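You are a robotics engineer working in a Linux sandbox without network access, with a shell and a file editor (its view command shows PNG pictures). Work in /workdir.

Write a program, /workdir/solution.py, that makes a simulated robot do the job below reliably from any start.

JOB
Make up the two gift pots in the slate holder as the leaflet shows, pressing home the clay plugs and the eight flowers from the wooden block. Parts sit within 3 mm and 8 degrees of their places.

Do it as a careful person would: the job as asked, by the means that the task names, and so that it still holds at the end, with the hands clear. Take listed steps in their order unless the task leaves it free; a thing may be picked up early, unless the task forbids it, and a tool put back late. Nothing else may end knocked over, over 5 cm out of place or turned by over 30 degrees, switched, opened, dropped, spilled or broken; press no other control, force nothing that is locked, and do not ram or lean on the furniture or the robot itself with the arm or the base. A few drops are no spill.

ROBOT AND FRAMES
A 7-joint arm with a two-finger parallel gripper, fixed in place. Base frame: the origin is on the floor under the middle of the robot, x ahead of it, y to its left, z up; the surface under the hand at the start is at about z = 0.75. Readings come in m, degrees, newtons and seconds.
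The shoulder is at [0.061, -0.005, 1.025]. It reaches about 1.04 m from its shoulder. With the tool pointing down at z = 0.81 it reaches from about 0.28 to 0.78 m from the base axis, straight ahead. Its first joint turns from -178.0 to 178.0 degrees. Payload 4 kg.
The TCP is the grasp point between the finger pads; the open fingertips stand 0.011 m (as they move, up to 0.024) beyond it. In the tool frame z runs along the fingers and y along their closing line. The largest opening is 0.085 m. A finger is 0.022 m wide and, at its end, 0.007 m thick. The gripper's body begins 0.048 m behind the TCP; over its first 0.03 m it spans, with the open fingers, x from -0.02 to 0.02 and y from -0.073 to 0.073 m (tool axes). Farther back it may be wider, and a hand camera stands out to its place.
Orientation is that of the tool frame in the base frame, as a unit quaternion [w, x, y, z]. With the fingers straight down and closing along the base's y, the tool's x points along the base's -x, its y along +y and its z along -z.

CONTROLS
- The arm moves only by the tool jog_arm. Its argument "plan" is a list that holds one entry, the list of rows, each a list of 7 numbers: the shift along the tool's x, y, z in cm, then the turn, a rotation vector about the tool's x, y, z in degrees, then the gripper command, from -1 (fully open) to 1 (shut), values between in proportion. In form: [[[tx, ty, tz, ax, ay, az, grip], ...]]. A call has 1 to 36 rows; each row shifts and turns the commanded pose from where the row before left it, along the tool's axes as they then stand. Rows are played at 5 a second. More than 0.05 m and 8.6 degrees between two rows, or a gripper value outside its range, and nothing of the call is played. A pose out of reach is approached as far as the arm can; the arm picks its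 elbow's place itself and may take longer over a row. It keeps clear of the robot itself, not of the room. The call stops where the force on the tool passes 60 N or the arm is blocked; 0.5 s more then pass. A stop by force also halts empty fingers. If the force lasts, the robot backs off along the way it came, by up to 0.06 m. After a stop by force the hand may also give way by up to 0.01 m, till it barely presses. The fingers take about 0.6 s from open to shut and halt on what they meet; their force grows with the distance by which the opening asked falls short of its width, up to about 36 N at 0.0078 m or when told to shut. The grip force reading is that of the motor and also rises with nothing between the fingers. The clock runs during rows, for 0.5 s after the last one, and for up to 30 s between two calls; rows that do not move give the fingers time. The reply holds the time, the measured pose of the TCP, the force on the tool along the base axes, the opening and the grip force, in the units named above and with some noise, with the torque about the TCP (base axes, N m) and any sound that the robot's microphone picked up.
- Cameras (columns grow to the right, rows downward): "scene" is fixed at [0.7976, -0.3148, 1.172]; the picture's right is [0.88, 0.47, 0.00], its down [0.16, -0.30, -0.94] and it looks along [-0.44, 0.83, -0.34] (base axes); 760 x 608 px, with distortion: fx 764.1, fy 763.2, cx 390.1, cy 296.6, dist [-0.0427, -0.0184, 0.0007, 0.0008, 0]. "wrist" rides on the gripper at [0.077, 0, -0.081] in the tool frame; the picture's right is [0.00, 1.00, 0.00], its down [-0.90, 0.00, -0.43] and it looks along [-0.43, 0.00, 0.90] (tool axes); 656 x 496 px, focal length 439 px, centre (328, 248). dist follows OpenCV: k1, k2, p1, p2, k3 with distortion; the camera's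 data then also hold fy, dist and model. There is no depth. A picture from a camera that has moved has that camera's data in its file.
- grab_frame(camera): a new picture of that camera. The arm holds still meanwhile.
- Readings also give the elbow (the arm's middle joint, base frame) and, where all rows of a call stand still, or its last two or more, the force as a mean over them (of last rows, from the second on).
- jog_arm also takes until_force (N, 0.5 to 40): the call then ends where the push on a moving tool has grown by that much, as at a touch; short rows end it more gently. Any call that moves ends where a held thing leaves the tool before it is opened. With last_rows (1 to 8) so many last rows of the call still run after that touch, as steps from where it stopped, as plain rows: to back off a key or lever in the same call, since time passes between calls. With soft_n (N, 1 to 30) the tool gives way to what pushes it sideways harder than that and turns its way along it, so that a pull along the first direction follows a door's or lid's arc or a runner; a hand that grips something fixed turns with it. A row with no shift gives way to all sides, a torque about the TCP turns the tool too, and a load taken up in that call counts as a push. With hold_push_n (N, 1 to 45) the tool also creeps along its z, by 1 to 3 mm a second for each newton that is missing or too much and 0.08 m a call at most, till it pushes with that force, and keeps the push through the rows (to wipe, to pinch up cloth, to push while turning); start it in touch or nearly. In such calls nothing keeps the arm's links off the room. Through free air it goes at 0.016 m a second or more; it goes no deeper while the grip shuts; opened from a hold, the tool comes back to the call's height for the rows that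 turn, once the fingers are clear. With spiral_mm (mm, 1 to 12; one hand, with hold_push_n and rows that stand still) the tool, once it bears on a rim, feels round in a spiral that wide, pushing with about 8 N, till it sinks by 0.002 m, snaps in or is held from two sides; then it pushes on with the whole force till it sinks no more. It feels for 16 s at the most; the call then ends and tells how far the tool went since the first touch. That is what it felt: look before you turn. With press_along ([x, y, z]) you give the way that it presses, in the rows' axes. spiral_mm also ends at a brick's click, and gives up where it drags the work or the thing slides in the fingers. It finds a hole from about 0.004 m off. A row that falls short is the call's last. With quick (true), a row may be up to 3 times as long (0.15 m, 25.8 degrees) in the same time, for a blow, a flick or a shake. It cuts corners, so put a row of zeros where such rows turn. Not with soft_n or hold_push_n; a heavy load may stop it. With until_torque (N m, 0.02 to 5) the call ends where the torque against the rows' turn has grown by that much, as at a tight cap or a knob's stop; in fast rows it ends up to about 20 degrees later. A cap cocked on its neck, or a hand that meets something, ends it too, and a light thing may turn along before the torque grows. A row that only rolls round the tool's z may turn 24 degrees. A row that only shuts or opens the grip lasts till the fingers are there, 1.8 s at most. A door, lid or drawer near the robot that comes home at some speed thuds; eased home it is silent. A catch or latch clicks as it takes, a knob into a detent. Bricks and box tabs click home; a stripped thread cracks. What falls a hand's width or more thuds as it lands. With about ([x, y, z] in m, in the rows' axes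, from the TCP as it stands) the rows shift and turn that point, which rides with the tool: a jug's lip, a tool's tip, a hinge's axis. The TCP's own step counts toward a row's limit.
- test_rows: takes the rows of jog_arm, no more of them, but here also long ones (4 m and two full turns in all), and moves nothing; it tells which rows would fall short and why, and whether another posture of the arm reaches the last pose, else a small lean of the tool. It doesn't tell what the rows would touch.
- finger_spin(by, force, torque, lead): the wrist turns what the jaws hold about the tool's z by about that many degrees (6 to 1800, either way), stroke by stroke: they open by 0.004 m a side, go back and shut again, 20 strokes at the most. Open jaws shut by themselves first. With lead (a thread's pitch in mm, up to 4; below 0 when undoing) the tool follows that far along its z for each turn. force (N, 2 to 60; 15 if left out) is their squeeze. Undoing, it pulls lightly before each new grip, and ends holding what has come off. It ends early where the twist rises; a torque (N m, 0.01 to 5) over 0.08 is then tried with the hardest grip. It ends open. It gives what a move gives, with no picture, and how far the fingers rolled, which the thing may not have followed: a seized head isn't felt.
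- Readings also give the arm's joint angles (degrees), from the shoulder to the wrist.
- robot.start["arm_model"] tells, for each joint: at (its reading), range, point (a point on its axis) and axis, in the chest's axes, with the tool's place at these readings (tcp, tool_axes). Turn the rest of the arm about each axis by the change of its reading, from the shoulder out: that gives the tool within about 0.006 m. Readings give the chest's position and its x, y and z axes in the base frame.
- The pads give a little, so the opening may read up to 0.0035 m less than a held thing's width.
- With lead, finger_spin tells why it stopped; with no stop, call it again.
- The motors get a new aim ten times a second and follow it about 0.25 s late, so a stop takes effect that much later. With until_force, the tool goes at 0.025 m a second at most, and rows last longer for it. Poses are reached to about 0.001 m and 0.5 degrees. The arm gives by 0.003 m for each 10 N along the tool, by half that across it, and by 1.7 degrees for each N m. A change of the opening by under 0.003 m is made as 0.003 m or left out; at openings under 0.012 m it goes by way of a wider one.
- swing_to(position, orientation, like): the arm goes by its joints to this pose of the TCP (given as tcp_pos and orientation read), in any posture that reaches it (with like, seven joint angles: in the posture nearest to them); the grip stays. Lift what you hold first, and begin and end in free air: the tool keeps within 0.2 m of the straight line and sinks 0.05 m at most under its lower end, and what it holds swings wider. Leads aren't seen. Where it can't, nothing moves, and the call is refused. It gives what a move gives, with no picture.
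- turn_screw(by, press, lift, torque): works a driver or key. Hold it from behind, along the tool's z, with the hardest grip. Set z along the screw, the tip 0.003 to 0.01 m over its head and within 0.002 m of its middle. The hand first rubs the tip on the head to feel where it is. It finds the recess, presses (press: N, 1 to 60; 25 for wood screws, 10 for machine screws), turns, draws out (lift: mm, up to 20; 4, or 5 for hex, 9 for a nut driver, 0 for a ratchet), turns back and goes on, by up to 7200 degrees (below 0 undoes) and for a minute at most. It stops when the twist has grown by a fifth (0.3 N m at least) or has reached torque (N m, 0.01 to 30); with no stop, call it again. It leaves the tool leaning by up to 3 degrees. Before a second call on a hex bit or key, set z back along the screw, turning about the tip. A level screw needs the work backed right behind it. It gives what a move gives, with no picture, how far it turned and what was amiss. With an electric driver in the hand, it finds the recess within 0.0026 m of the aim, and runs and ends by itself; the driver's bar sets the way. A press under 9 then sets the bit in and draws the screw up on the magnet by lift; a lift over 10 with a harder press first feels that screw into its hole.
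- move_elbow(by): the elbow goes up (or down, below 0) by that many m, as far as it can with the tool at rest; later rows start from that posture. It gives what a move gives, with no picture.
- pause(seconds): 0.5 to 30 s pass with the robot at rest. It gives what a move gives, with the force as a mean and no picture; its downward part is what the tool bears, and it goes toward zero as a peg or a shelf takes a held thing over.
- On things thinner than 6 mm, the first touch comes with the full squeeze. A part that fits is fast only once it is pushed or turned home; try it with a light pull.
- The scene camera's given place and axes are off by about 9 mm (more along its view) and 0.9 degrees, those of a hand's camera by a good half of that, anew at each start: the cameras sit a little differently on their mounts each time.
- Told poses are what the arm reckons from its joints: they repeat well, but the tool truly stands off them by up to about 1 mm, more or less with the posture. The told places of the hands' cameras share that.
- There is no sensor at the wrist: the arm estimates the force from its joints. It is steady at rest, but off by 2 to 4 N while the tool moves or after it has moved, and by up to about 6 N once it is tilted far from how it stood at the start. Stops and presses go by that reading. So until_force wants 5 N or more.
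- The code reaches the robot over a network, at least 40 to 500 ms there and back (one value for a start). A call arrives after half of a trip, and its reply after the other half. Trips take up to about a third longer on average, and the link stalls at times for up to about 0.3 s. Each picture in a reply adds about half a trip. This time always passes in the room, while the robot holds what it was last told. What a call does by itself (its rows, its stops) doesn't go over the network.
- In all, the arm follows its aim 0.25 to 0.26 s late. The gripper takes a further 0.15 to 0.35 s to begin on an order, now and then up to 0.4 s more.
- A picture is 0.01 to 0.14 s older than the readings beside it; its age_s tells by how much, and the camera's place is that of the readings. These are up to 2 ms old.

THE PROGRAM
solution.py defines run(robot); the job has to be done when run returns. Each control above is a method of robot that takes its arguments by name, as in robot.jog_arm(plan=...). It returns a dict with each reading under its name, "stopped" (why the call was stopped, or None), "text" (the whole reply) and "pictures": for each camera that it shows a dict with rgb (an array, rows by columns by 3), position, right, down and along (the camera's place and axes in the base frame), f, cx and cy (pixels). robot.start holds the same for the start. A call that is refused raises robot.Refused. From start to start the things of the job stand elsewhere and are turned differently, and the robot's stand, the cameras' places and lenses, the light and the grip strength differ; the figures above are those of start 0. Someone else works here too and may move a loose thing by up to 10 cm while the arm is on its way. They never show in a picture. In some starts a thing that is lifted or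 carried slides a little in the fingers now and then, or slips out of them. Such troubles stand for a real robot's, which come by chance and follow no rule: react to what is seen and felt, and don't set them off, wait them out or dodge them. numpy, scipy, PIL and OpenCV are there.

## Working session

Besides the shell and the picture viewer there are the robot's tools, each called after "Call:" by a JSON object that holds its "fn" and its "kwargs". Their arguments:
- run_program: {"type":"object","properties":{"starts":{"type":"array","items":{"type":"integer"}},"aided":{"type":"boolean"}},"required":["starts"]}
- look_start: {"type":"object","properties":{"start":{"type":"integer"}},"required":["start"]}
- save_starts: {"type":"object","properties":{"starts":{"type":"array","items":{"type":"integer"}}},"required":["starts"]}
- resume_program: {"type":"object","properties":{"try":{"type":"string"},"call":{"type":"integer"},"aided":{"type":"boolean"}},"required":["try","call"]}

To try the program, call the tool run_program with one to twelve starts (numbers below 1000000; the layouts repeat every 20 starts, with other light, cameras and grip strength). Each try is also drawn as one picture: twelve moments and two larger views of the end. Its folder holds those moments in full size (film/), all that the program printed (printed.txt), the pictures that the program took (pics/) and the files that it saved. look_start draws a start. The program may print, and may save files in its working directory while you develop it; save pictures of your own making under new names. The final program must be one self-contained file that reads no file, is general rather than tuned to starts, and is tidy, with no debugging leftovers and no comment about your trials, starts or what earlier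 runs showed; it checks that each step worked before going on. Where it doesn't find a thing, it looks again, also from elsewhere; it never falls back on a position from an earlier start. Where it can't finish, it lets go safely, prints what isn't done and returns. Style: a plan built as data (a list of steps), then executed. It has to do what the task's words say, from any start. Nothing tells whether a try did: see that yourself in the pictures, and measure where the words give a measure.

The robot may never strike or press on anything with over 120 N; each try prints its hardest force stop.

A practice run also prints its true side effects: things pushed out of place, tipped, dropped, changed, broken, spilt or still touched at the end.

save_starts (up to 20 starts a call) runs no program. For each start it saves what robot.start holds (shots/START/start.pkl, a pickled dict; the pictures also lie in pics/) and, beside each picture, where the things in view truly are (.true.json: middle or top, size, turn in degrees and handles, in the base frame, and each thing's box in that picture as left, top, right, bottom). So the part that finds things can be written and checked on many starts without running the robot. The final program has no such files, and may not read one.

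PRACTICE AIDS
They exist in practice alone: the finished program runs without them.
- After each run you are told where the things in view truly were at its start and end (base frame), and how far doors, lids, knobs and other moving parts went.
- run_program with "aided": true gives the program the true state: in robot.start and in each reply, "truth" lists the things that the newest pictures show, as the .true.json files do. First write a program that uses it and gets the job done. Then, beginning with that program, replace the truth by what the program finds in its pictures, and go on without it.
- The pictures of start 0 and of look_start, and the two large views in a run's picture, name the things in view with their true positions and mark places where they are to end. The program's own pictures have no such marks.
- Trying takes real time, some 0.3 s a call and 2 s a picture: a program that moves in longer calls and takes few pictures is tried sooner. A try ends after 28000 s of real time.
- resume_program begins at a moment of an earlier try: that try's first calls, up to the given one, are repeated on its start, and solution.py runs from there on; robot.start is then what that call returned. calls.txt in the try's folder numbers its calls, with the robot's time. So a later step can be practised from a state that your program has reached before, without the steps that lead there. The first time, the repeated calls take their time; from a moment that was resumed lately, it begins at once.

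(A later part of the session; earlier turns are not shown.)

View /workdir/v/sc2.png

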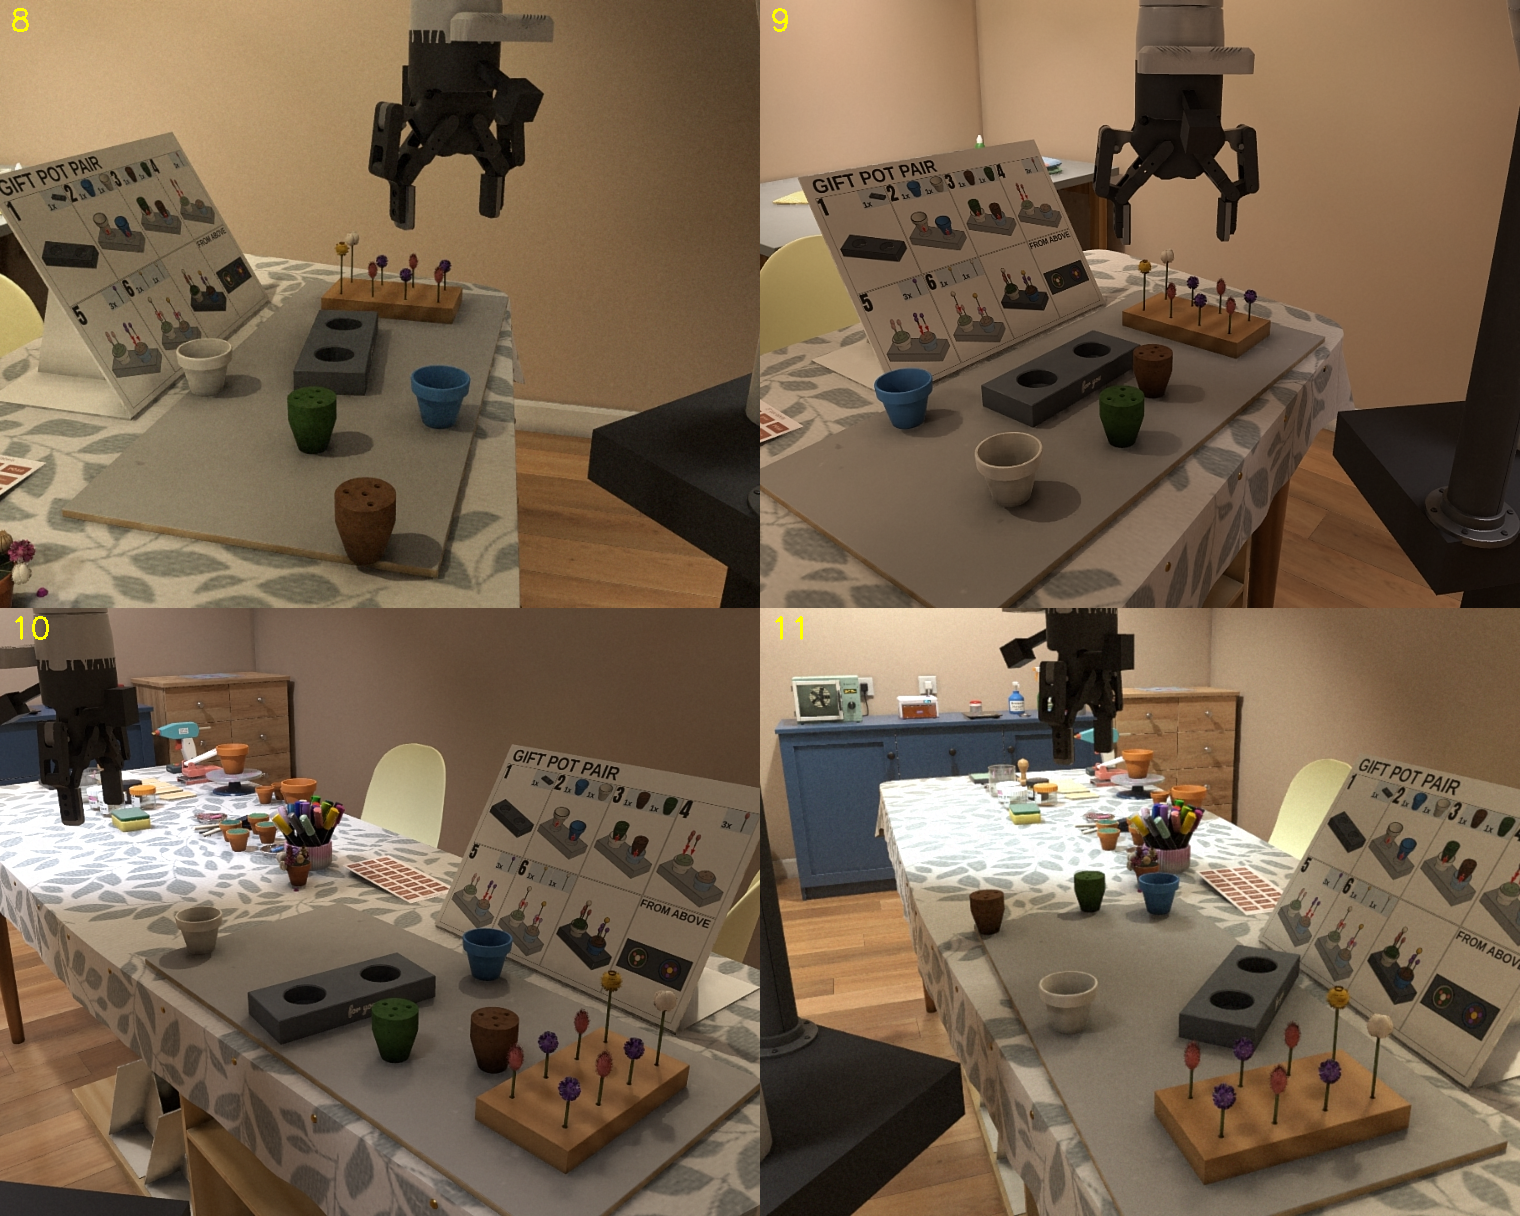

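View /workdir/v/sc3.png

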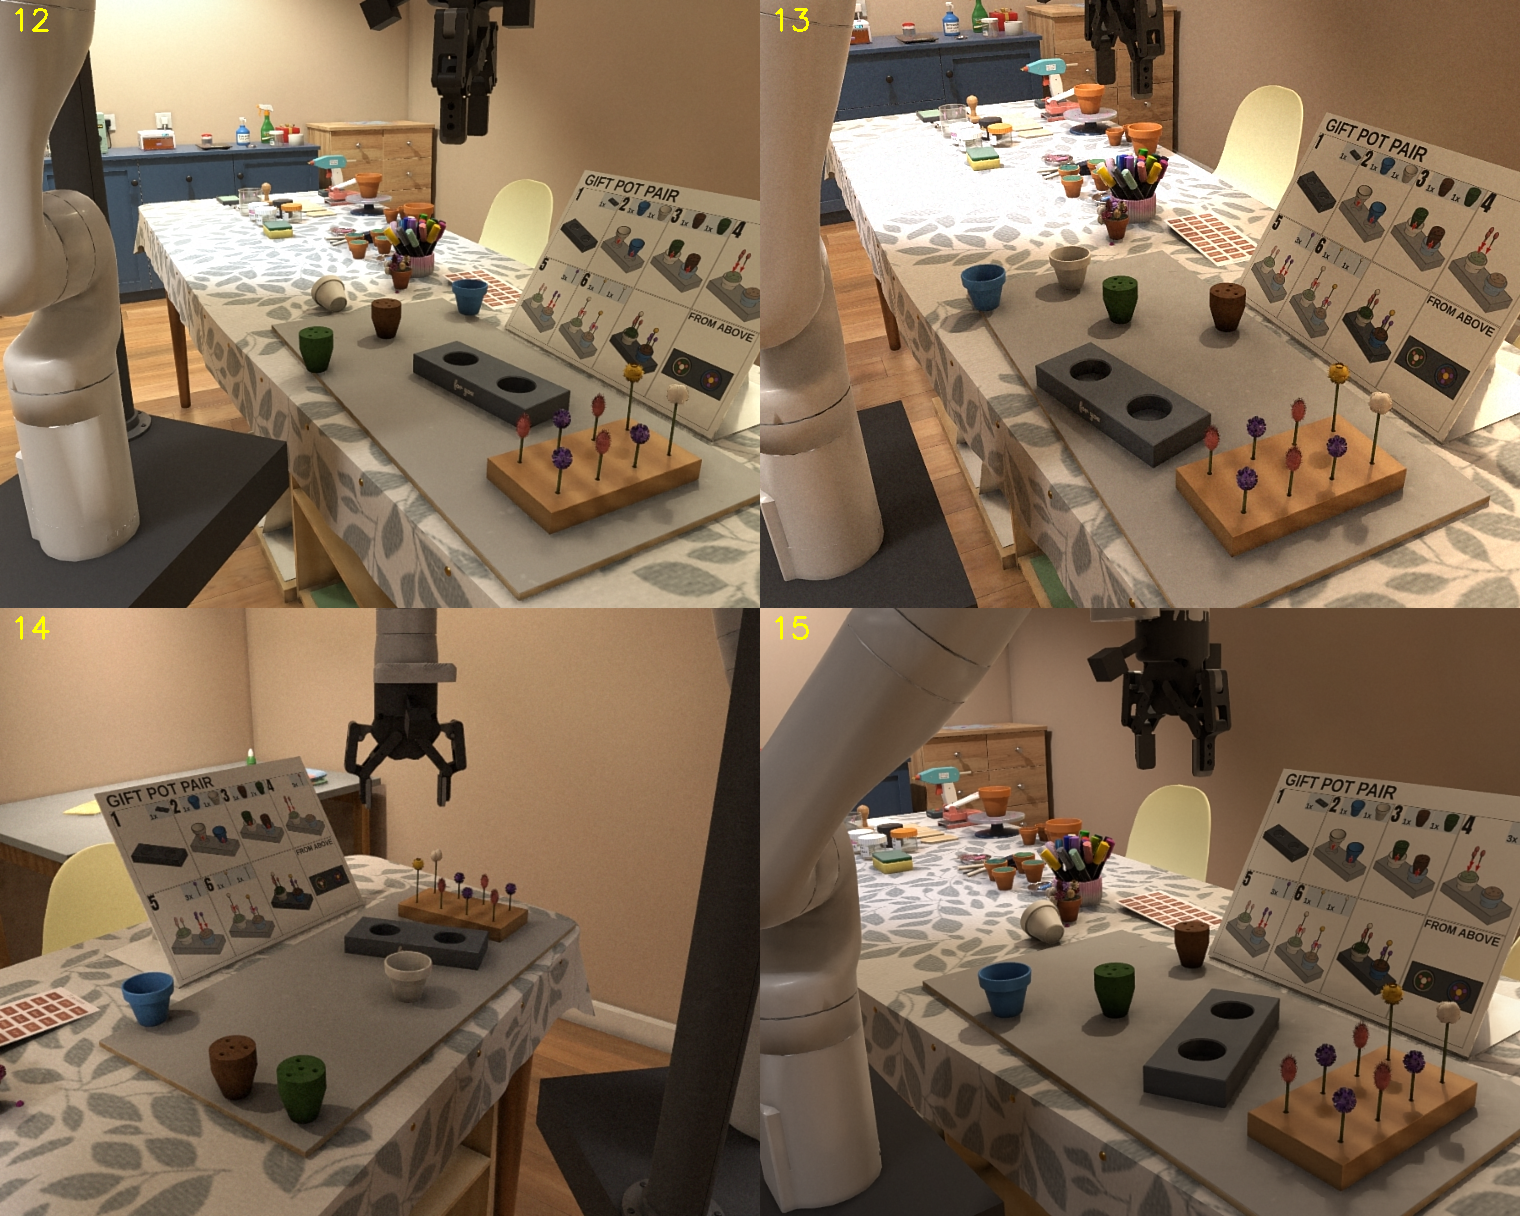

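View /workdir/v/sc4.png

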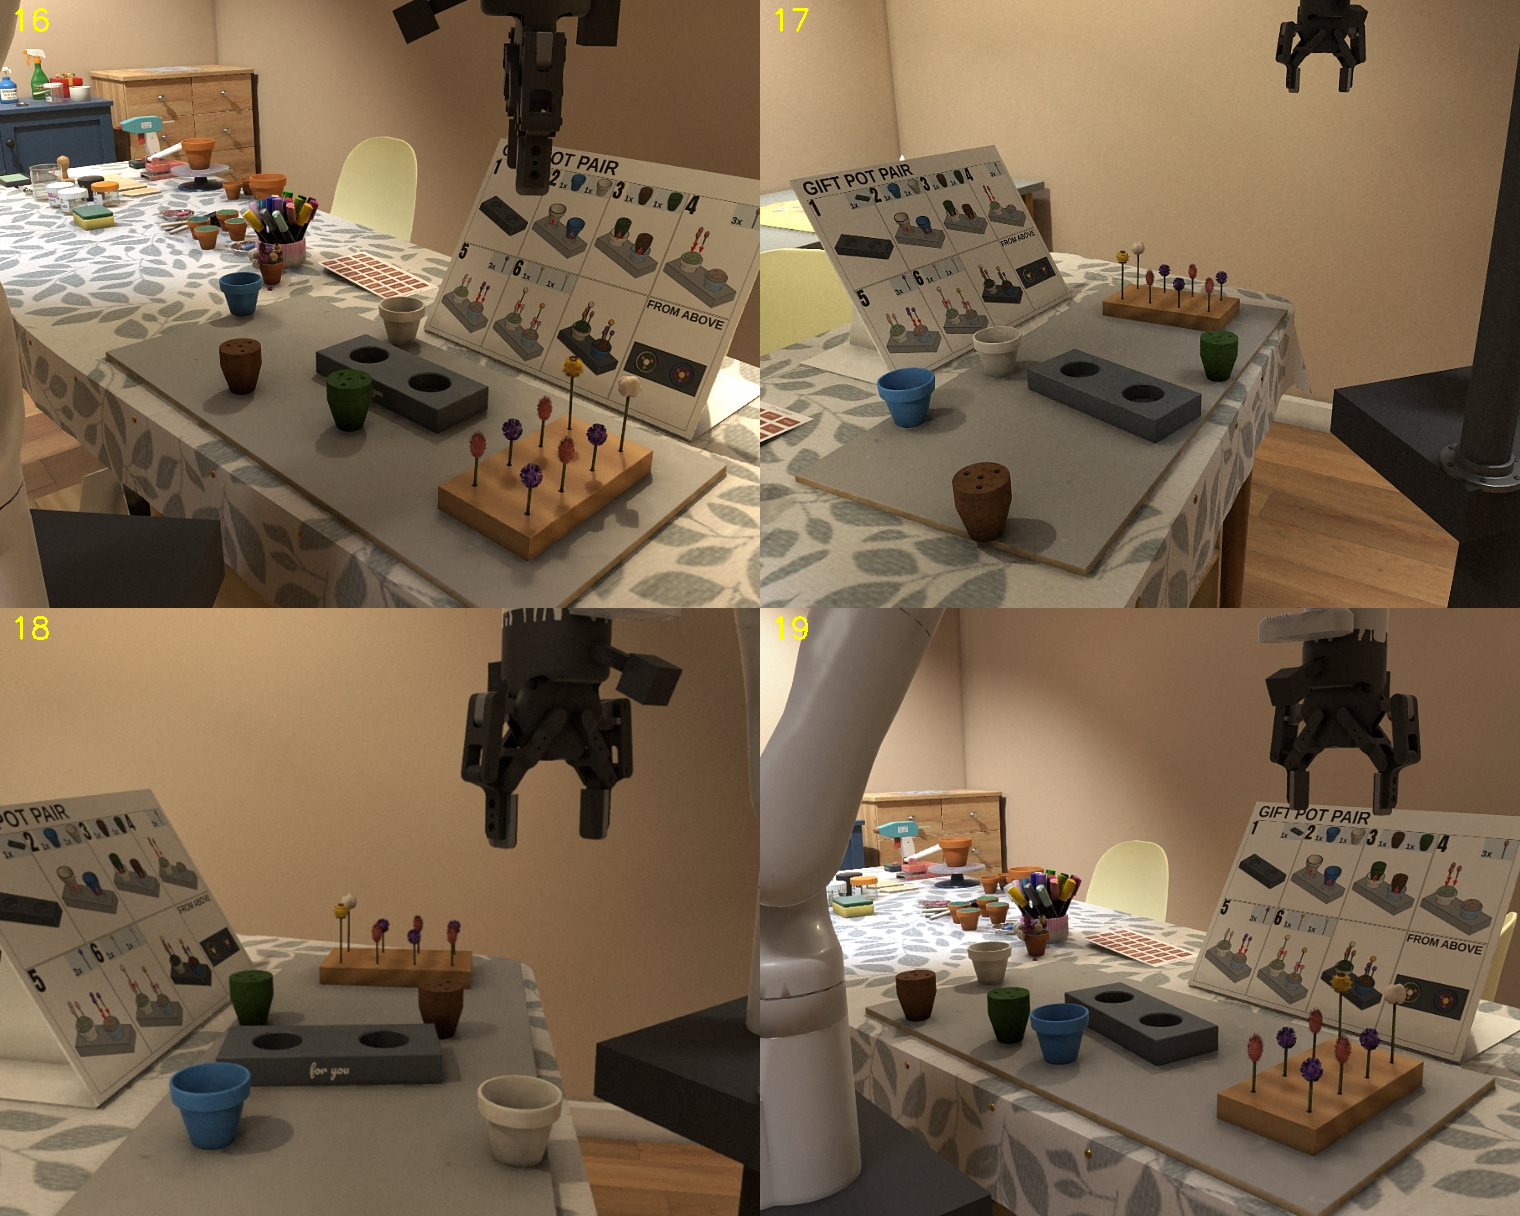

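```bash
cd /workdir; cat > base.py <<'EOF'
import numpy as np, cv2, pickle
from scipy.spatial.transform import Rotation as Rot

def quat_R(q):
    return Rot.from_quat([q[1], q[2], q[3], q[0]]).as_matrix()
def down(yaw):
    """tool pointing down; camera looks toward heading yaw (deg)"""
    c, s = np.cos(np.radians(yaw)), np.sin(np.radians(yaw))
    return np.array([[-c, -s, 0], [-s, c, 0], [0, 0, -1.0]])
def ry(a):
    return Rot.from_euler('y', a, degrees=True).as_matrix()

class Arm:
    def __init__(self, robot):
        self.r = robot; self.grip = -1.0; self.take(robot.start)
    def take(self, s):
        self.s = s; self.p = np.array(s['tcp_pos']); self.R = quat_R(s['orientation']); return s
    def rows(self, p0, R0, p, R, step=0.04, turn=8.0):
        rv = Rot.from_matrix(R0.T @ R).as_rotvec(degrees=True)
        n = int(max(1, np.ceil(np.linalg.norm(p - p0) / step), np.ceil(np.linalg.norm(rv) / turn)))
        out = []; Rk = R0
        for k in range(n):
            out.append([*(Rk.T @ (p - p0) / n * 100), *(rv / n), self.grip])
            Rk = Rk @ Rot.from_rotvec(rv / n, degrees=True).as_matrix()
        return [[float(v) for v in r] for r in out]
    def go(self, p, R=None, step=0.04, **kw):
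        R = self.R if R is None else R
        rows = self.rows(self.p, self.R, np.array(p, float), R, step)
        for i in range(0, len(rows), 36):
            self.take(self.r.jog_arm(plan=[rows[i:i+36]], **kw))
        print('go', np.round(p, 4), 'err', np.round((self.p - p) * 1000, 1), round(np.degrees(Rot.from_matrix(R.T @ self.R).magnitude()), 2), self.s['stopped'], self.s['t'], self.s['wrist_force'], self.s['joint angles'], list(self.s.get('pictures', {})))
        return self.s
    def set_grip(self, g):
        self.grip = g
        return self.take(self.r.jog_arm(plan=[[[0, 0, 0, 0, 0, 0, g]]]))
    def look(self, cam='wrist'):
        s = self.take(self.r.grab_frame(camera=cam))
        return s['pictures'][cam]
EOF
cat base.py > solution.py; cat >> solution.py <<'EOF'
def run(robot):
    a = Arm(robot)
    R = down(0) @ ry(-35)
    print(R)
    for y, x, z in [(0, 0.60, 1.0), (0.14, 0.70, 0.99), (0.05,0.70,0.99),(-0.05, 0.70, 0.99), (-0.14, 0.70, 0.99), (-0.14, 0.665, 0.91), (-0.05, 0.665, 0.91), (0.05, 0.665, 0.91), (0.14, 0.665, 0.93)]:
        a.go([x, y, z], R)
        a.look()
    print(a.s['text'])
    a.go([0.55, 0.14, 1.0], down(0))
    a.go([0.613, 0.154, 0.85], down(0)); a.look()
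    a.go([0.613, 0.154, 0.92], down(0))
    a.go([0.419, 0.043, 0.92], down(0)); a.look()
    a.go([0.468, -0.232, 0.92], down(0)); a.look()
    print(a.s['text'])
    a.set_grip(1); a.look()
    print(a.s['text'])
EOF
```

```text
(no output)
```

Call:
{"fn": "run_program", "kwargs": {"starts": [5], "aided": true}}

```text
start 5: the program crashed; ended at 2 s after 2 calls; force stops 0; side effects: none; picture: runs/002_start5/film.png
truly, at the start (base frame, m): slate pot holder middle [0.419, 0.043, 0.774], turned -82.0 degrees; white gift pot middle [0.456, 0.404, 0.776], turned 180.0 degrees; blue gift pot middle [0.309, 0.287, 0.786], turned -60.0 degrees; green clay plug middle [0.613, 0.154, 0.788], turned 151.0 degrees; wired bunny tail middle [0.393, -0.202, 0.801], turned -90.0 degrees; wired bunny tail middle [0.443, -0.262, 0.801], turned -90.0 degrees; wired bunny tail middle [0.493, -0.203, 0.801], turned -90.0 degrees; wired cotton boll middle [0.542, -0.262, 0.815], turned -90.0 degrees; brown clay plug middle [0.365, 0.412, 0.772], turned -108.0 degrees; wired statice sprig middle [0.393, -0.262, 0.798], turned -90.0 degrees; wired statice sprig middle [0.443, -0.202, 0.798], turned -90.0 degrees; wired statice sprig middle [0.493, -0.262, 0.798], turned -90.0 degrees; wired straw flower middle [0.542, -0.202, 0.814], turned -90.0 degrees; grey project board middle [0.469, 0.018, 0.754], turned -90.0 degrees; flower block middle [0.468, -0.232, 0.771], turned -90.0 degrees; gift pot pair leaflet middle [0.765, 0.0, 0.883], turned -90.0 degrees
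truly, at the end (base frame, m): slate pot holder middle [0.419, 0.043, 0.774], turned -82.0 degrees; white gift pot middle [0.456, 0.404, 0.776], turned 180.0 degrees; blue gift pot middle [0.309, 0.287, 0.786], turned -60.0 degrees; green clay plug middle [0.613, 0.154, 0.788], turned 151.0 degrees; wired bunny tail middle [0.393, -0.202, 0.801], turned -90.0 degrees; wired bunny tail middle [0.443, -0.262, 0.801], turned -90.0 degrees; wired bunny tail middle [0.493, -0.203, 0.801], turned -90.0 degrees; wired cotton boll middle [0.542, -0.262, 0.815], turned -90.0 degrees; brown clay plug middle [0.365, 0.412, 0.772], turned -108.0 degrees; wired statice sprig middle [0.393, -0.262, 0.798], turned -90.0 degrees; wired statice sprig middle [0.443, -0.202, 0.798], turned -90.0 degrees; wired statice sprig middle [0.493, -0.262, 0.798], turned -90.0 degrees; wired straw flower middle [0.542, -0.202, 0.814], turned -90.0 degrees; gift pot pair leaflet middle [0.765, 0.0, 0.883], turned -90.0 degrees; grey project board middle [0.469, 0.018, 0.754], turned -90.0 degrees; flower block middle [0.468, -0.232, 0.771], turned -90.0 degrees
[[-0.81915204  0.          0.57357644]
 [ 0.          1.          0.        ]
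 [-0.57357644  0.         -0.81915204]]
go [0.6 0.  1. ] err [-0.3  0.8 -0.1] 0.41 None 1.8 [0.1, -0.2, 1.2] [123.6, -40.9, 92.6, 111.7, 75.5, 51.5, 117.8] []
Traceback (most recent call last):
  File "solution.py", line 45, in run
    a.look()
    ~~~~~~^^
  File "solution.py", line 37, in look
    s = self.take(self.r.grab_frame(camera=cam))
  File "solution.py", line 17, in take
    self.s = s; self.p = np.array(s['tcp_pos']); self.R = quat_R(s['orientation']); return s
                                  ~^^^^^^^^^^^
KeyError: 'tcp_pos'
```

```bash
cd /workdir; sed -i "s/s = self.take(self.r.grab_frame(camera=cam))/s = self.r.grab_frame(camera=cam); self.g = s/" base.py solution.py; sed -i "s/    print(a.s\['text'\])/    print(a.s['text']); print({k:v for k,v in a.g.items() if k!='pictures'})/" solution.py; ls -R runs; cat runs/*/calls.txt
```

```text
runs:
002_start5

runs/002_start5:
calls.txt
film
film.png
pics
printed.txt
solution.py

runs/002_start5/film:
00_0s.png
01_0s.png
02_0s.png
03_0s.png
04_0s.png
05_0s.png
06_2s.png
07_2s.png
08_2s.png
09_2s.png
10_2s.png
11_2s.png

runs/002_start5/pics:
000_scene.json
000_scene.png
000_wrist.json
000_wrist.png
002_wrist.json
002_wrist.png
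1 1.8 s jog_arm
2 2.1 s grab_frame
```

Call:
{"fn": "run_program", "kwargs": {"starts": [5], "aided": true}}

```text
start 5: the program ran to its end; ended at 36 s after 28 calls; force stops 0; side effects: none; picture: runs/003_start5/film.png
truly, at the start (base frame, m): slate pot holder middle [0.419, 0.043, 0.774], turned -82.0 degrees; white gift pot middle [0.456, 0.404, 0.776], turned 180.0 degrees; blue gift pot middle [0.309, 0.287, 0.786], turned -60.0 degrees; green clay plug middle [0.613, 0.154, 0.788], turned 151.0 degrees; wired bunny tail middle [0.393, -0.202, 0.801], turned -90.0 degrees; wired bunny tail middle [0.443, -0.262, 0.801], turned -90.0 degrees; wired bunny tail middle [0.493, -0.203, 0.801], turned -90.0 degrees; wired cotton boll middle [0.542, -0.262, 0.815], turned -90.0 degrees; brown clay plug middle [0.365, 0.412, 0.772], turned -108.0 degrees; wired statice sprig middle [0.393, -0.262, 0.798], turned -90.0 degrees; wired statice sprig middle [0.443, -0.202, 0.798], turned -90.0 degrees; wired statice sprig middle [0.493, -0.262, 0.798], turned -90.0 degrees; wired straw flower middle [0.542, -0.202, 0.814], turned -90.0 degrees; grey project board middle [0.469, 0.018, 0.754], turned -90.0 degrees; flower block middle [0.468, -0.232, 0.771], turned -90.0 degrees; gift pot pair leaflet middle [0.765, 0.0, 0.883], turned -90.0 degrees
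truly, at the end (base frame, m): slate pot holder middle [0.419, 0.043, 0.774], turned -82.0 degrees; white gift pot middle [0.456, 0.404, 0.776], turned 180.0 degrees; blue gift pot middle [0.309, 0.287, 0.786], turned -60.0 degrees; green clay plug middle [0.613, 0.154, 0.788], turned 151.0 degrees; wired bunny tail middle [0.393, -0.202, 0.801], turned -90.0 degrees; wired bunny tail middle [0.443, -0.262, 0.801], turned -90.0 degrees; wired bunny tail middle [0.493, -0.203, 0.801], turned -90.0 degrees; wired cotton boll middle [0.542, -0.262, 0.815], turned -90.0 degrees; brown clay plug middle [0.365, 0.412, 0.772], turned -108.0 degrees; wired statice sprig middle [0.393, -0.262, 0.798], turned -90.0 degrees; wired statice sprig middle [0.443, -0.202, 0.798], turned -90.0 degrees; wired statice sprig middle [0.493, -0.262, 0.798], turned -90.0 degrees; wired straw flower middle [0.542, -0.202, 0.814], turned -90.0 degrees; flower block middle [0.468, -0.232, 0.771], turned -90.0 degrees; grey project board middle [0.469, 0.018, 0.754], turned -90.0 degrees; gift pot pair leaflet middle [0.765, 0.0, 0.883], turned -90.0 degrees
.0, 0.0, 0.0], [0.0, 1.0, 0.0], [0.0, 0.0, 1.0]]
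{'stopped': None, 'text': 'taken', 'taken': '', 'truth': [{'name': 'slate pot holder', 'centre': [0.419, 0.043, 0.774], 'size': [0.21, 0.084, 0.03], 'yaw': -82.0, 'tilt': 0, 'foot_top_z': [0.759, 0.789]}, {'name': 'white gift pot', 'centre': [0.456, 0.404, 0.776], 'size': [0.064, 0.064, 0.054], 'yaw': 180.0, 'tilt': 72, 'foot_top_z': [0.736, 0.815]}, {'name': 'blue gift pot', 'centre': [0.309, 0.287, 0.786], 'size': [0.064, 0.064, 0.054], 'yaw': -60.0, 'tilt': 0, 'foot_top_z': [0.759, 0.813]}, {'name': 'green clay plug', 'centre': [0.613, 0.154, 0.788], 'size': [0.049, 0.049, 0.057], 'yaw': 151.0, 'tilt': 0, 'foot_top_z': [0.759, 0.816]}, {'name': 'wired bunny tail', 'centre': [0.393, -0.202, 0.801], 'size': [0.014, 0.014, 0.073], 'yaw': -90.0, 'tilt': 1, 'foot_top_z': [0.764, 0.837]}, {'name': 'wired bunny tail', 'centre': [0.443, -0.262, 0.801], 'size': [0.014, 0.014, 0.073], 'yaw': -90.0, 'tilt': 1, 'foot_top_z': [0.764, 0.837]}, {'name': 'wired bunny tail', 'centre': [0.493, -0.203, 0.801], 'size': [0.014, 0.014, 0.073], 'yaw': -90.0, 'tilt': 1, 'foot_top_z': [0.764, 0.837]}, {'name': 'wired cotton boll', 'centre': [0.542, -0.262, 0.815], 'size': [0.022, 0.022, 0.102], 'yaw': -90.0, 'tilt': 1, 'foot_top_z': [0.764, 0.867]}, {'name': 'brown clay plug', 'centre': [0.365, 0.412, 0.772], 'size': [0.049, 0.049, 0.057], 'yaw': -108.0, 'tilt': 74, 'foot_top_z': [0.739, 0.806]}, {'name': 'wired statice sprig', 'centre': [0.393, -0.262, 0.798], 'size': [0.016, 0.016, 0.068], 'yaw': -90.0, 'tilt': 1, 'foot_top_z': [0.764, 0.832]}, {'name': 'wired statice sprig', 'centre': [0.443, -0.202, 0.798], 'size': [0.016, 0.016, 0.068], 'yaw': -90.0, 'tilt': 1, 'foot_top_z': [0.764, 0.832]}, {'name': 'wired statice sprig', 'centre': [0.493, -0.262, 0.798], 'size': [0.016, 0.016, 0.068],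 'yaw': -90.0, 'tilt': 1, 'foot_top_z': [0.764, 0.832]}, {'name': 'wired straw flower', 'centre': [0.542, -0.202, 0.814], 'size': [0.022, 0.022, 0.101], 'yaw': -90.0, 'tilt': 1, 'foot_top_z': [0.764, 0.865]}, {'name': 'flower block', 'centre': [0.468, -0.232, 0.771], 'size': [0.104, 0.2, 0.025], 'yaw': -90.0, 'tilt': 0, 'foot_top_z': [0.759, 0.784]}, {'name': 'grey project board', 'centre': [0.469, 0.018, 0.754], 'size': [0.7, 0.34, 0.009], 'yaw': -90.0, 'tilt': 0, 'foot_top_z': [0.75, 0.759]}, {'name': 'gift pot pair leaflet', 'centre': [0.765, 0.0, 0.883], 'size': [0.42, 0.193, 0.265], 'yaw': -90.0, 'tilt': 0, 'foot_top_z': [0.75, 1.015]}]}
```

```bash
cd /workdir; cut -c1-220 runs/003_start5/printed.txt; ls runs/003_start5/pics; python3 -c "
import cv2,glob,numpy as np
f=sorted(glob.glob('runs/003_start5/pics/*wrist.png'))[1:]
ims=[cv2.imread(x)[::-1,::-1] for x in f]
cv2.imwrite('v/l0.png',cv2.resize(ims[0],None,fx=2,fy=2,interpolation=cv2.INTER_CUBIC))
cv2.imwrite('v/l1.png',np.vstack([np.hstack(ims[1:3]),np.hstack(ims[3:5])]))
cv2.imwrite('v/l2.png',np.vstack([np.hstack(ims[8:6:-1]),np.hstack(ims[6:4:-1])]))
cv2.imwrite('v/l3.png',np.vstack([np.hstack(ims[9:11]),np.hstack(ims[11:13])])[::-1,::-1])
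"
```

```text
[[-0.81915204  0.          0.57357644]
 [ 0.          1.          0.        ]
 [-0.57357644  0.         -0.81915204]]
go [0.6 0.  1. ] err [-0.3  0.8 -0.1] 0.41 None 1.8 [0.1, -0.2, 1.2] [123.6, -40.9, 92.6, 111.7, 75.5, 51.5, 117.8] []
go [0.7  0.14 0.99] err [-0.6 -0.5  2.3] 0.58 None 5.0 [-0.2, -0.9, 0.0] [155.5, -47.9, 106.9, 90.9, 80.1, 59.0, 112.3] []
go [0.7  0.05 0.99] err [ 1.2  1.3 -0.8] 0.25 None 7.8 [0.9, 0.1, 1.5] [143.4, -48.2, 104.3, 93.7, 78.2, 55.5, 120.7] []
go [ 0.7  -0.05  0.99] err [-0.2 -0.5 -0.8] 0.31 None 10.5 [-0.6, 0.9, 0.1] [129.6, -51.1, 99.8, 94.3, 76.5, 53.1, 132.8] []
go [ 0.7  -0.14  0.99] err [0.  0.  0.1] 0.41 None 12.5 [0.5, -0.6, -0.2] [120.9, -55.3, 96.6, 90.1, 73.7, 54.2, 146.3] []
go [ 0.665 -0.14   0.91 ] err [-0.6 -0.7  0.6] 0.46 None 14.6 [0.1, 0.7, 1.0] [117.9, -56.9, 103.7, 103.4, 85.5, 43.9, 132.7] []
go [ 0.665 -0.05   0.91 ] err [-0.1 -0.5 -0.2] 0.26 None 16.6 [0.5, -1.8, 0.1] [128.3, -53.8, 105.5, 107.3, 90.9, 46.1, 117.1] []
go [0.665 0.05  0.91 ] err [ 0.3  0.1 -0.2] 0.12 None 18.7 [-0.3, -0.2, 0.2] [142.4, -52.1, 107.8, 107.2, 93.3, 50.9, 103.7] []
go [0.665 0.14  0.93 ] err [0.2 1.  0.5] 0.16 None 20.8 [-0.1, -0.9, -0.1] [155.3, -50.6, 108.6, 101.9, 89.7, 56.9, 99.2] []
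t: 20.8
tcp_pos: [0.6652, 0.141, 0.9305]
orientation: [0.301, -0.001, 0.954, -0.001]
wrist_force: [-0.1, -0.9, -0.1]
wrist_torque: [0.0, -0.05, -0.21]
gripper_width: 0.085
gripper_force: 0.1
joint angles: [155.3, -50.6, 108.6, 101.9, 89.7, 56.9, 99.2]
elbow: [0.358, -0.1221, 1.2972]
joints allow a turn about the tool's z of: [290.0, -70.0]
chest position: [0.0001, 0.0001, 1.0247]
chest axes: [[1.0, 0.0, 0.0], [0.0, 1.0, 0.0], [0.0, 0.0, 1.0]]
{'stopped': None, 'text': 'taken', 'taken': '', 'truth': [{'name': 'slate pot holder', 'centre': [0.419, 0.043, 0.774], 'size': [0.21, 0.084, 0.03], 'yaw': -82.0, 'tilt': 0, 'foot_top_z': [0.759, 0.789]}, {'name': 'white
go [0.55 0.14 1.  ] err [-0.6 -1.   0. ] 0.62 None 23.2 [1.0, -1.1, -0.3] [156.5, -52.5, 95.0, 78.0, 52.1, 92.7, 126.1] []
go [0.613 0.154 0.85 ] err [ 0.  -0.8 -0.7] 0.23 None 25.0 [0.2, -0.2, -0.8] [162.9, -66.8, 105.2, 75.6, 63.4, 82.3, 126.4] []
go [0.613 0.154 0.92 ] err [ 0.2  0.9 -1. ] 0.26 None 27.6 [0.2, -1.6, -0.4] [163.9, -62.1, 102.0, 70.2, 59.9, 89.4, 129.1] []
go [0.419 0.043 0.92 ] err [0.2 0.  0.4] 0.26 None 30.5 [2.3, -0.7, -1.4] [132.0, -50.6, 87.3, 114.4, 52.4, 77.0, 117.2] []
go [ 0.468 -0.232  0.92 ] err [-0.6 -0.5 -1.1] 0.36 None 33.3 [0.1, -0.6, -0.4] [106.5, -63.6, 86.7, 94.5, 63.1, 90.8, 158.0] []
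t: 33.3
tcp_pos: [0.4674, -0.2325, 0.9189]
orientation: [0.001, 0.0, 1.0, 0.003]
wrist_force: [0.1, -0.6, -0.4]
wrist_torque: [0.03, 0.2, -0.12]
gripper_width: 0.085
gripper_force: 0.0
joint angles: [106.5, -63.6, 86.7, 94.5, 63.1, 90.8, 158.0]
elbow: [0.1768, -0.356, 1.217]
joints allow a turn about the tool's z of: [360.0, -20.0]
chest position: [0.0001, 0.0001, 1.0247]
chest axes: [[1.0, 0.0, 0.0], [0.0, 1.0, 0.0], [0.0, 0.0, 1.0]]
{'stopped': None, 'text': 'taken', 'taken': '', 'truth': [{'name': 'slate pot holder', 'centre': [0.419, 0.043, 0.774], 'size': [0.21, 0.084, 0.03], 'yaw': -82.0, 'tilt': 0, 'foot_top_z': [0.759, 0.789]}, {'name': 'white
t: 35.7
tcp_pos: [0.4683, -0.2322, 0.9191]
orientation: [0.002, 0.001, 1.0, 0.001]
wrist_force: [0.4, -0.6, -0.6]
mean force: [0.41, -0.54, -0.55]
wrist_torque: [0.05, 0.22, -0.12]
gripper_width: 0.0
gripper_force: 22.4
joint angles: [106.6, -63.4, 86.7, 94.7, 63.3, 90.6, 157.7]
elbow: [0.178, -0.3549, 1.219]
joints allow a turn about the tool's z of: [360.0, -20.0]
chest position: [0.0001, 0.0001, 1.0247]
chest axes: [[1.0, 0.0, 0.0], [0.0, 1.0, 0.0], [0.0, 0.0, 1.0]]
{'stopped': None, 'text': 'taken', 'taken': '', 'truth': [{'name': 'slate pot holder', 'centre': [0.419, 0.043, 0.774], 'size': [0.21, 0.084, 0.03], 'yaw': -82.0, 'tilt': 0, 'foot_top_z': [0.759, 0.789]}, {'name': 'white
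000_scene.json
000_scene.png
000_wrist.json
000_wrist.png
002_wrist.json
002_wrist.png
004_wrist.json
004_wrist.png
007_wrist.json
007_wrist.png
010_wrist.json
010_wrist.png
012_wrist.json
012_wrist.png
014_wrist.json
014_wrist.png
017_wrist.json
017_wrist.png
019_wrist.json
019_wrist.png
021_wrist.json
021_wrist.png
025_wrist.json
025_wrist.png
029_wrist.json
029_wrist.png
031_wrist.json
031_wrist.png
034_wrist.json
034_wrist.png
```

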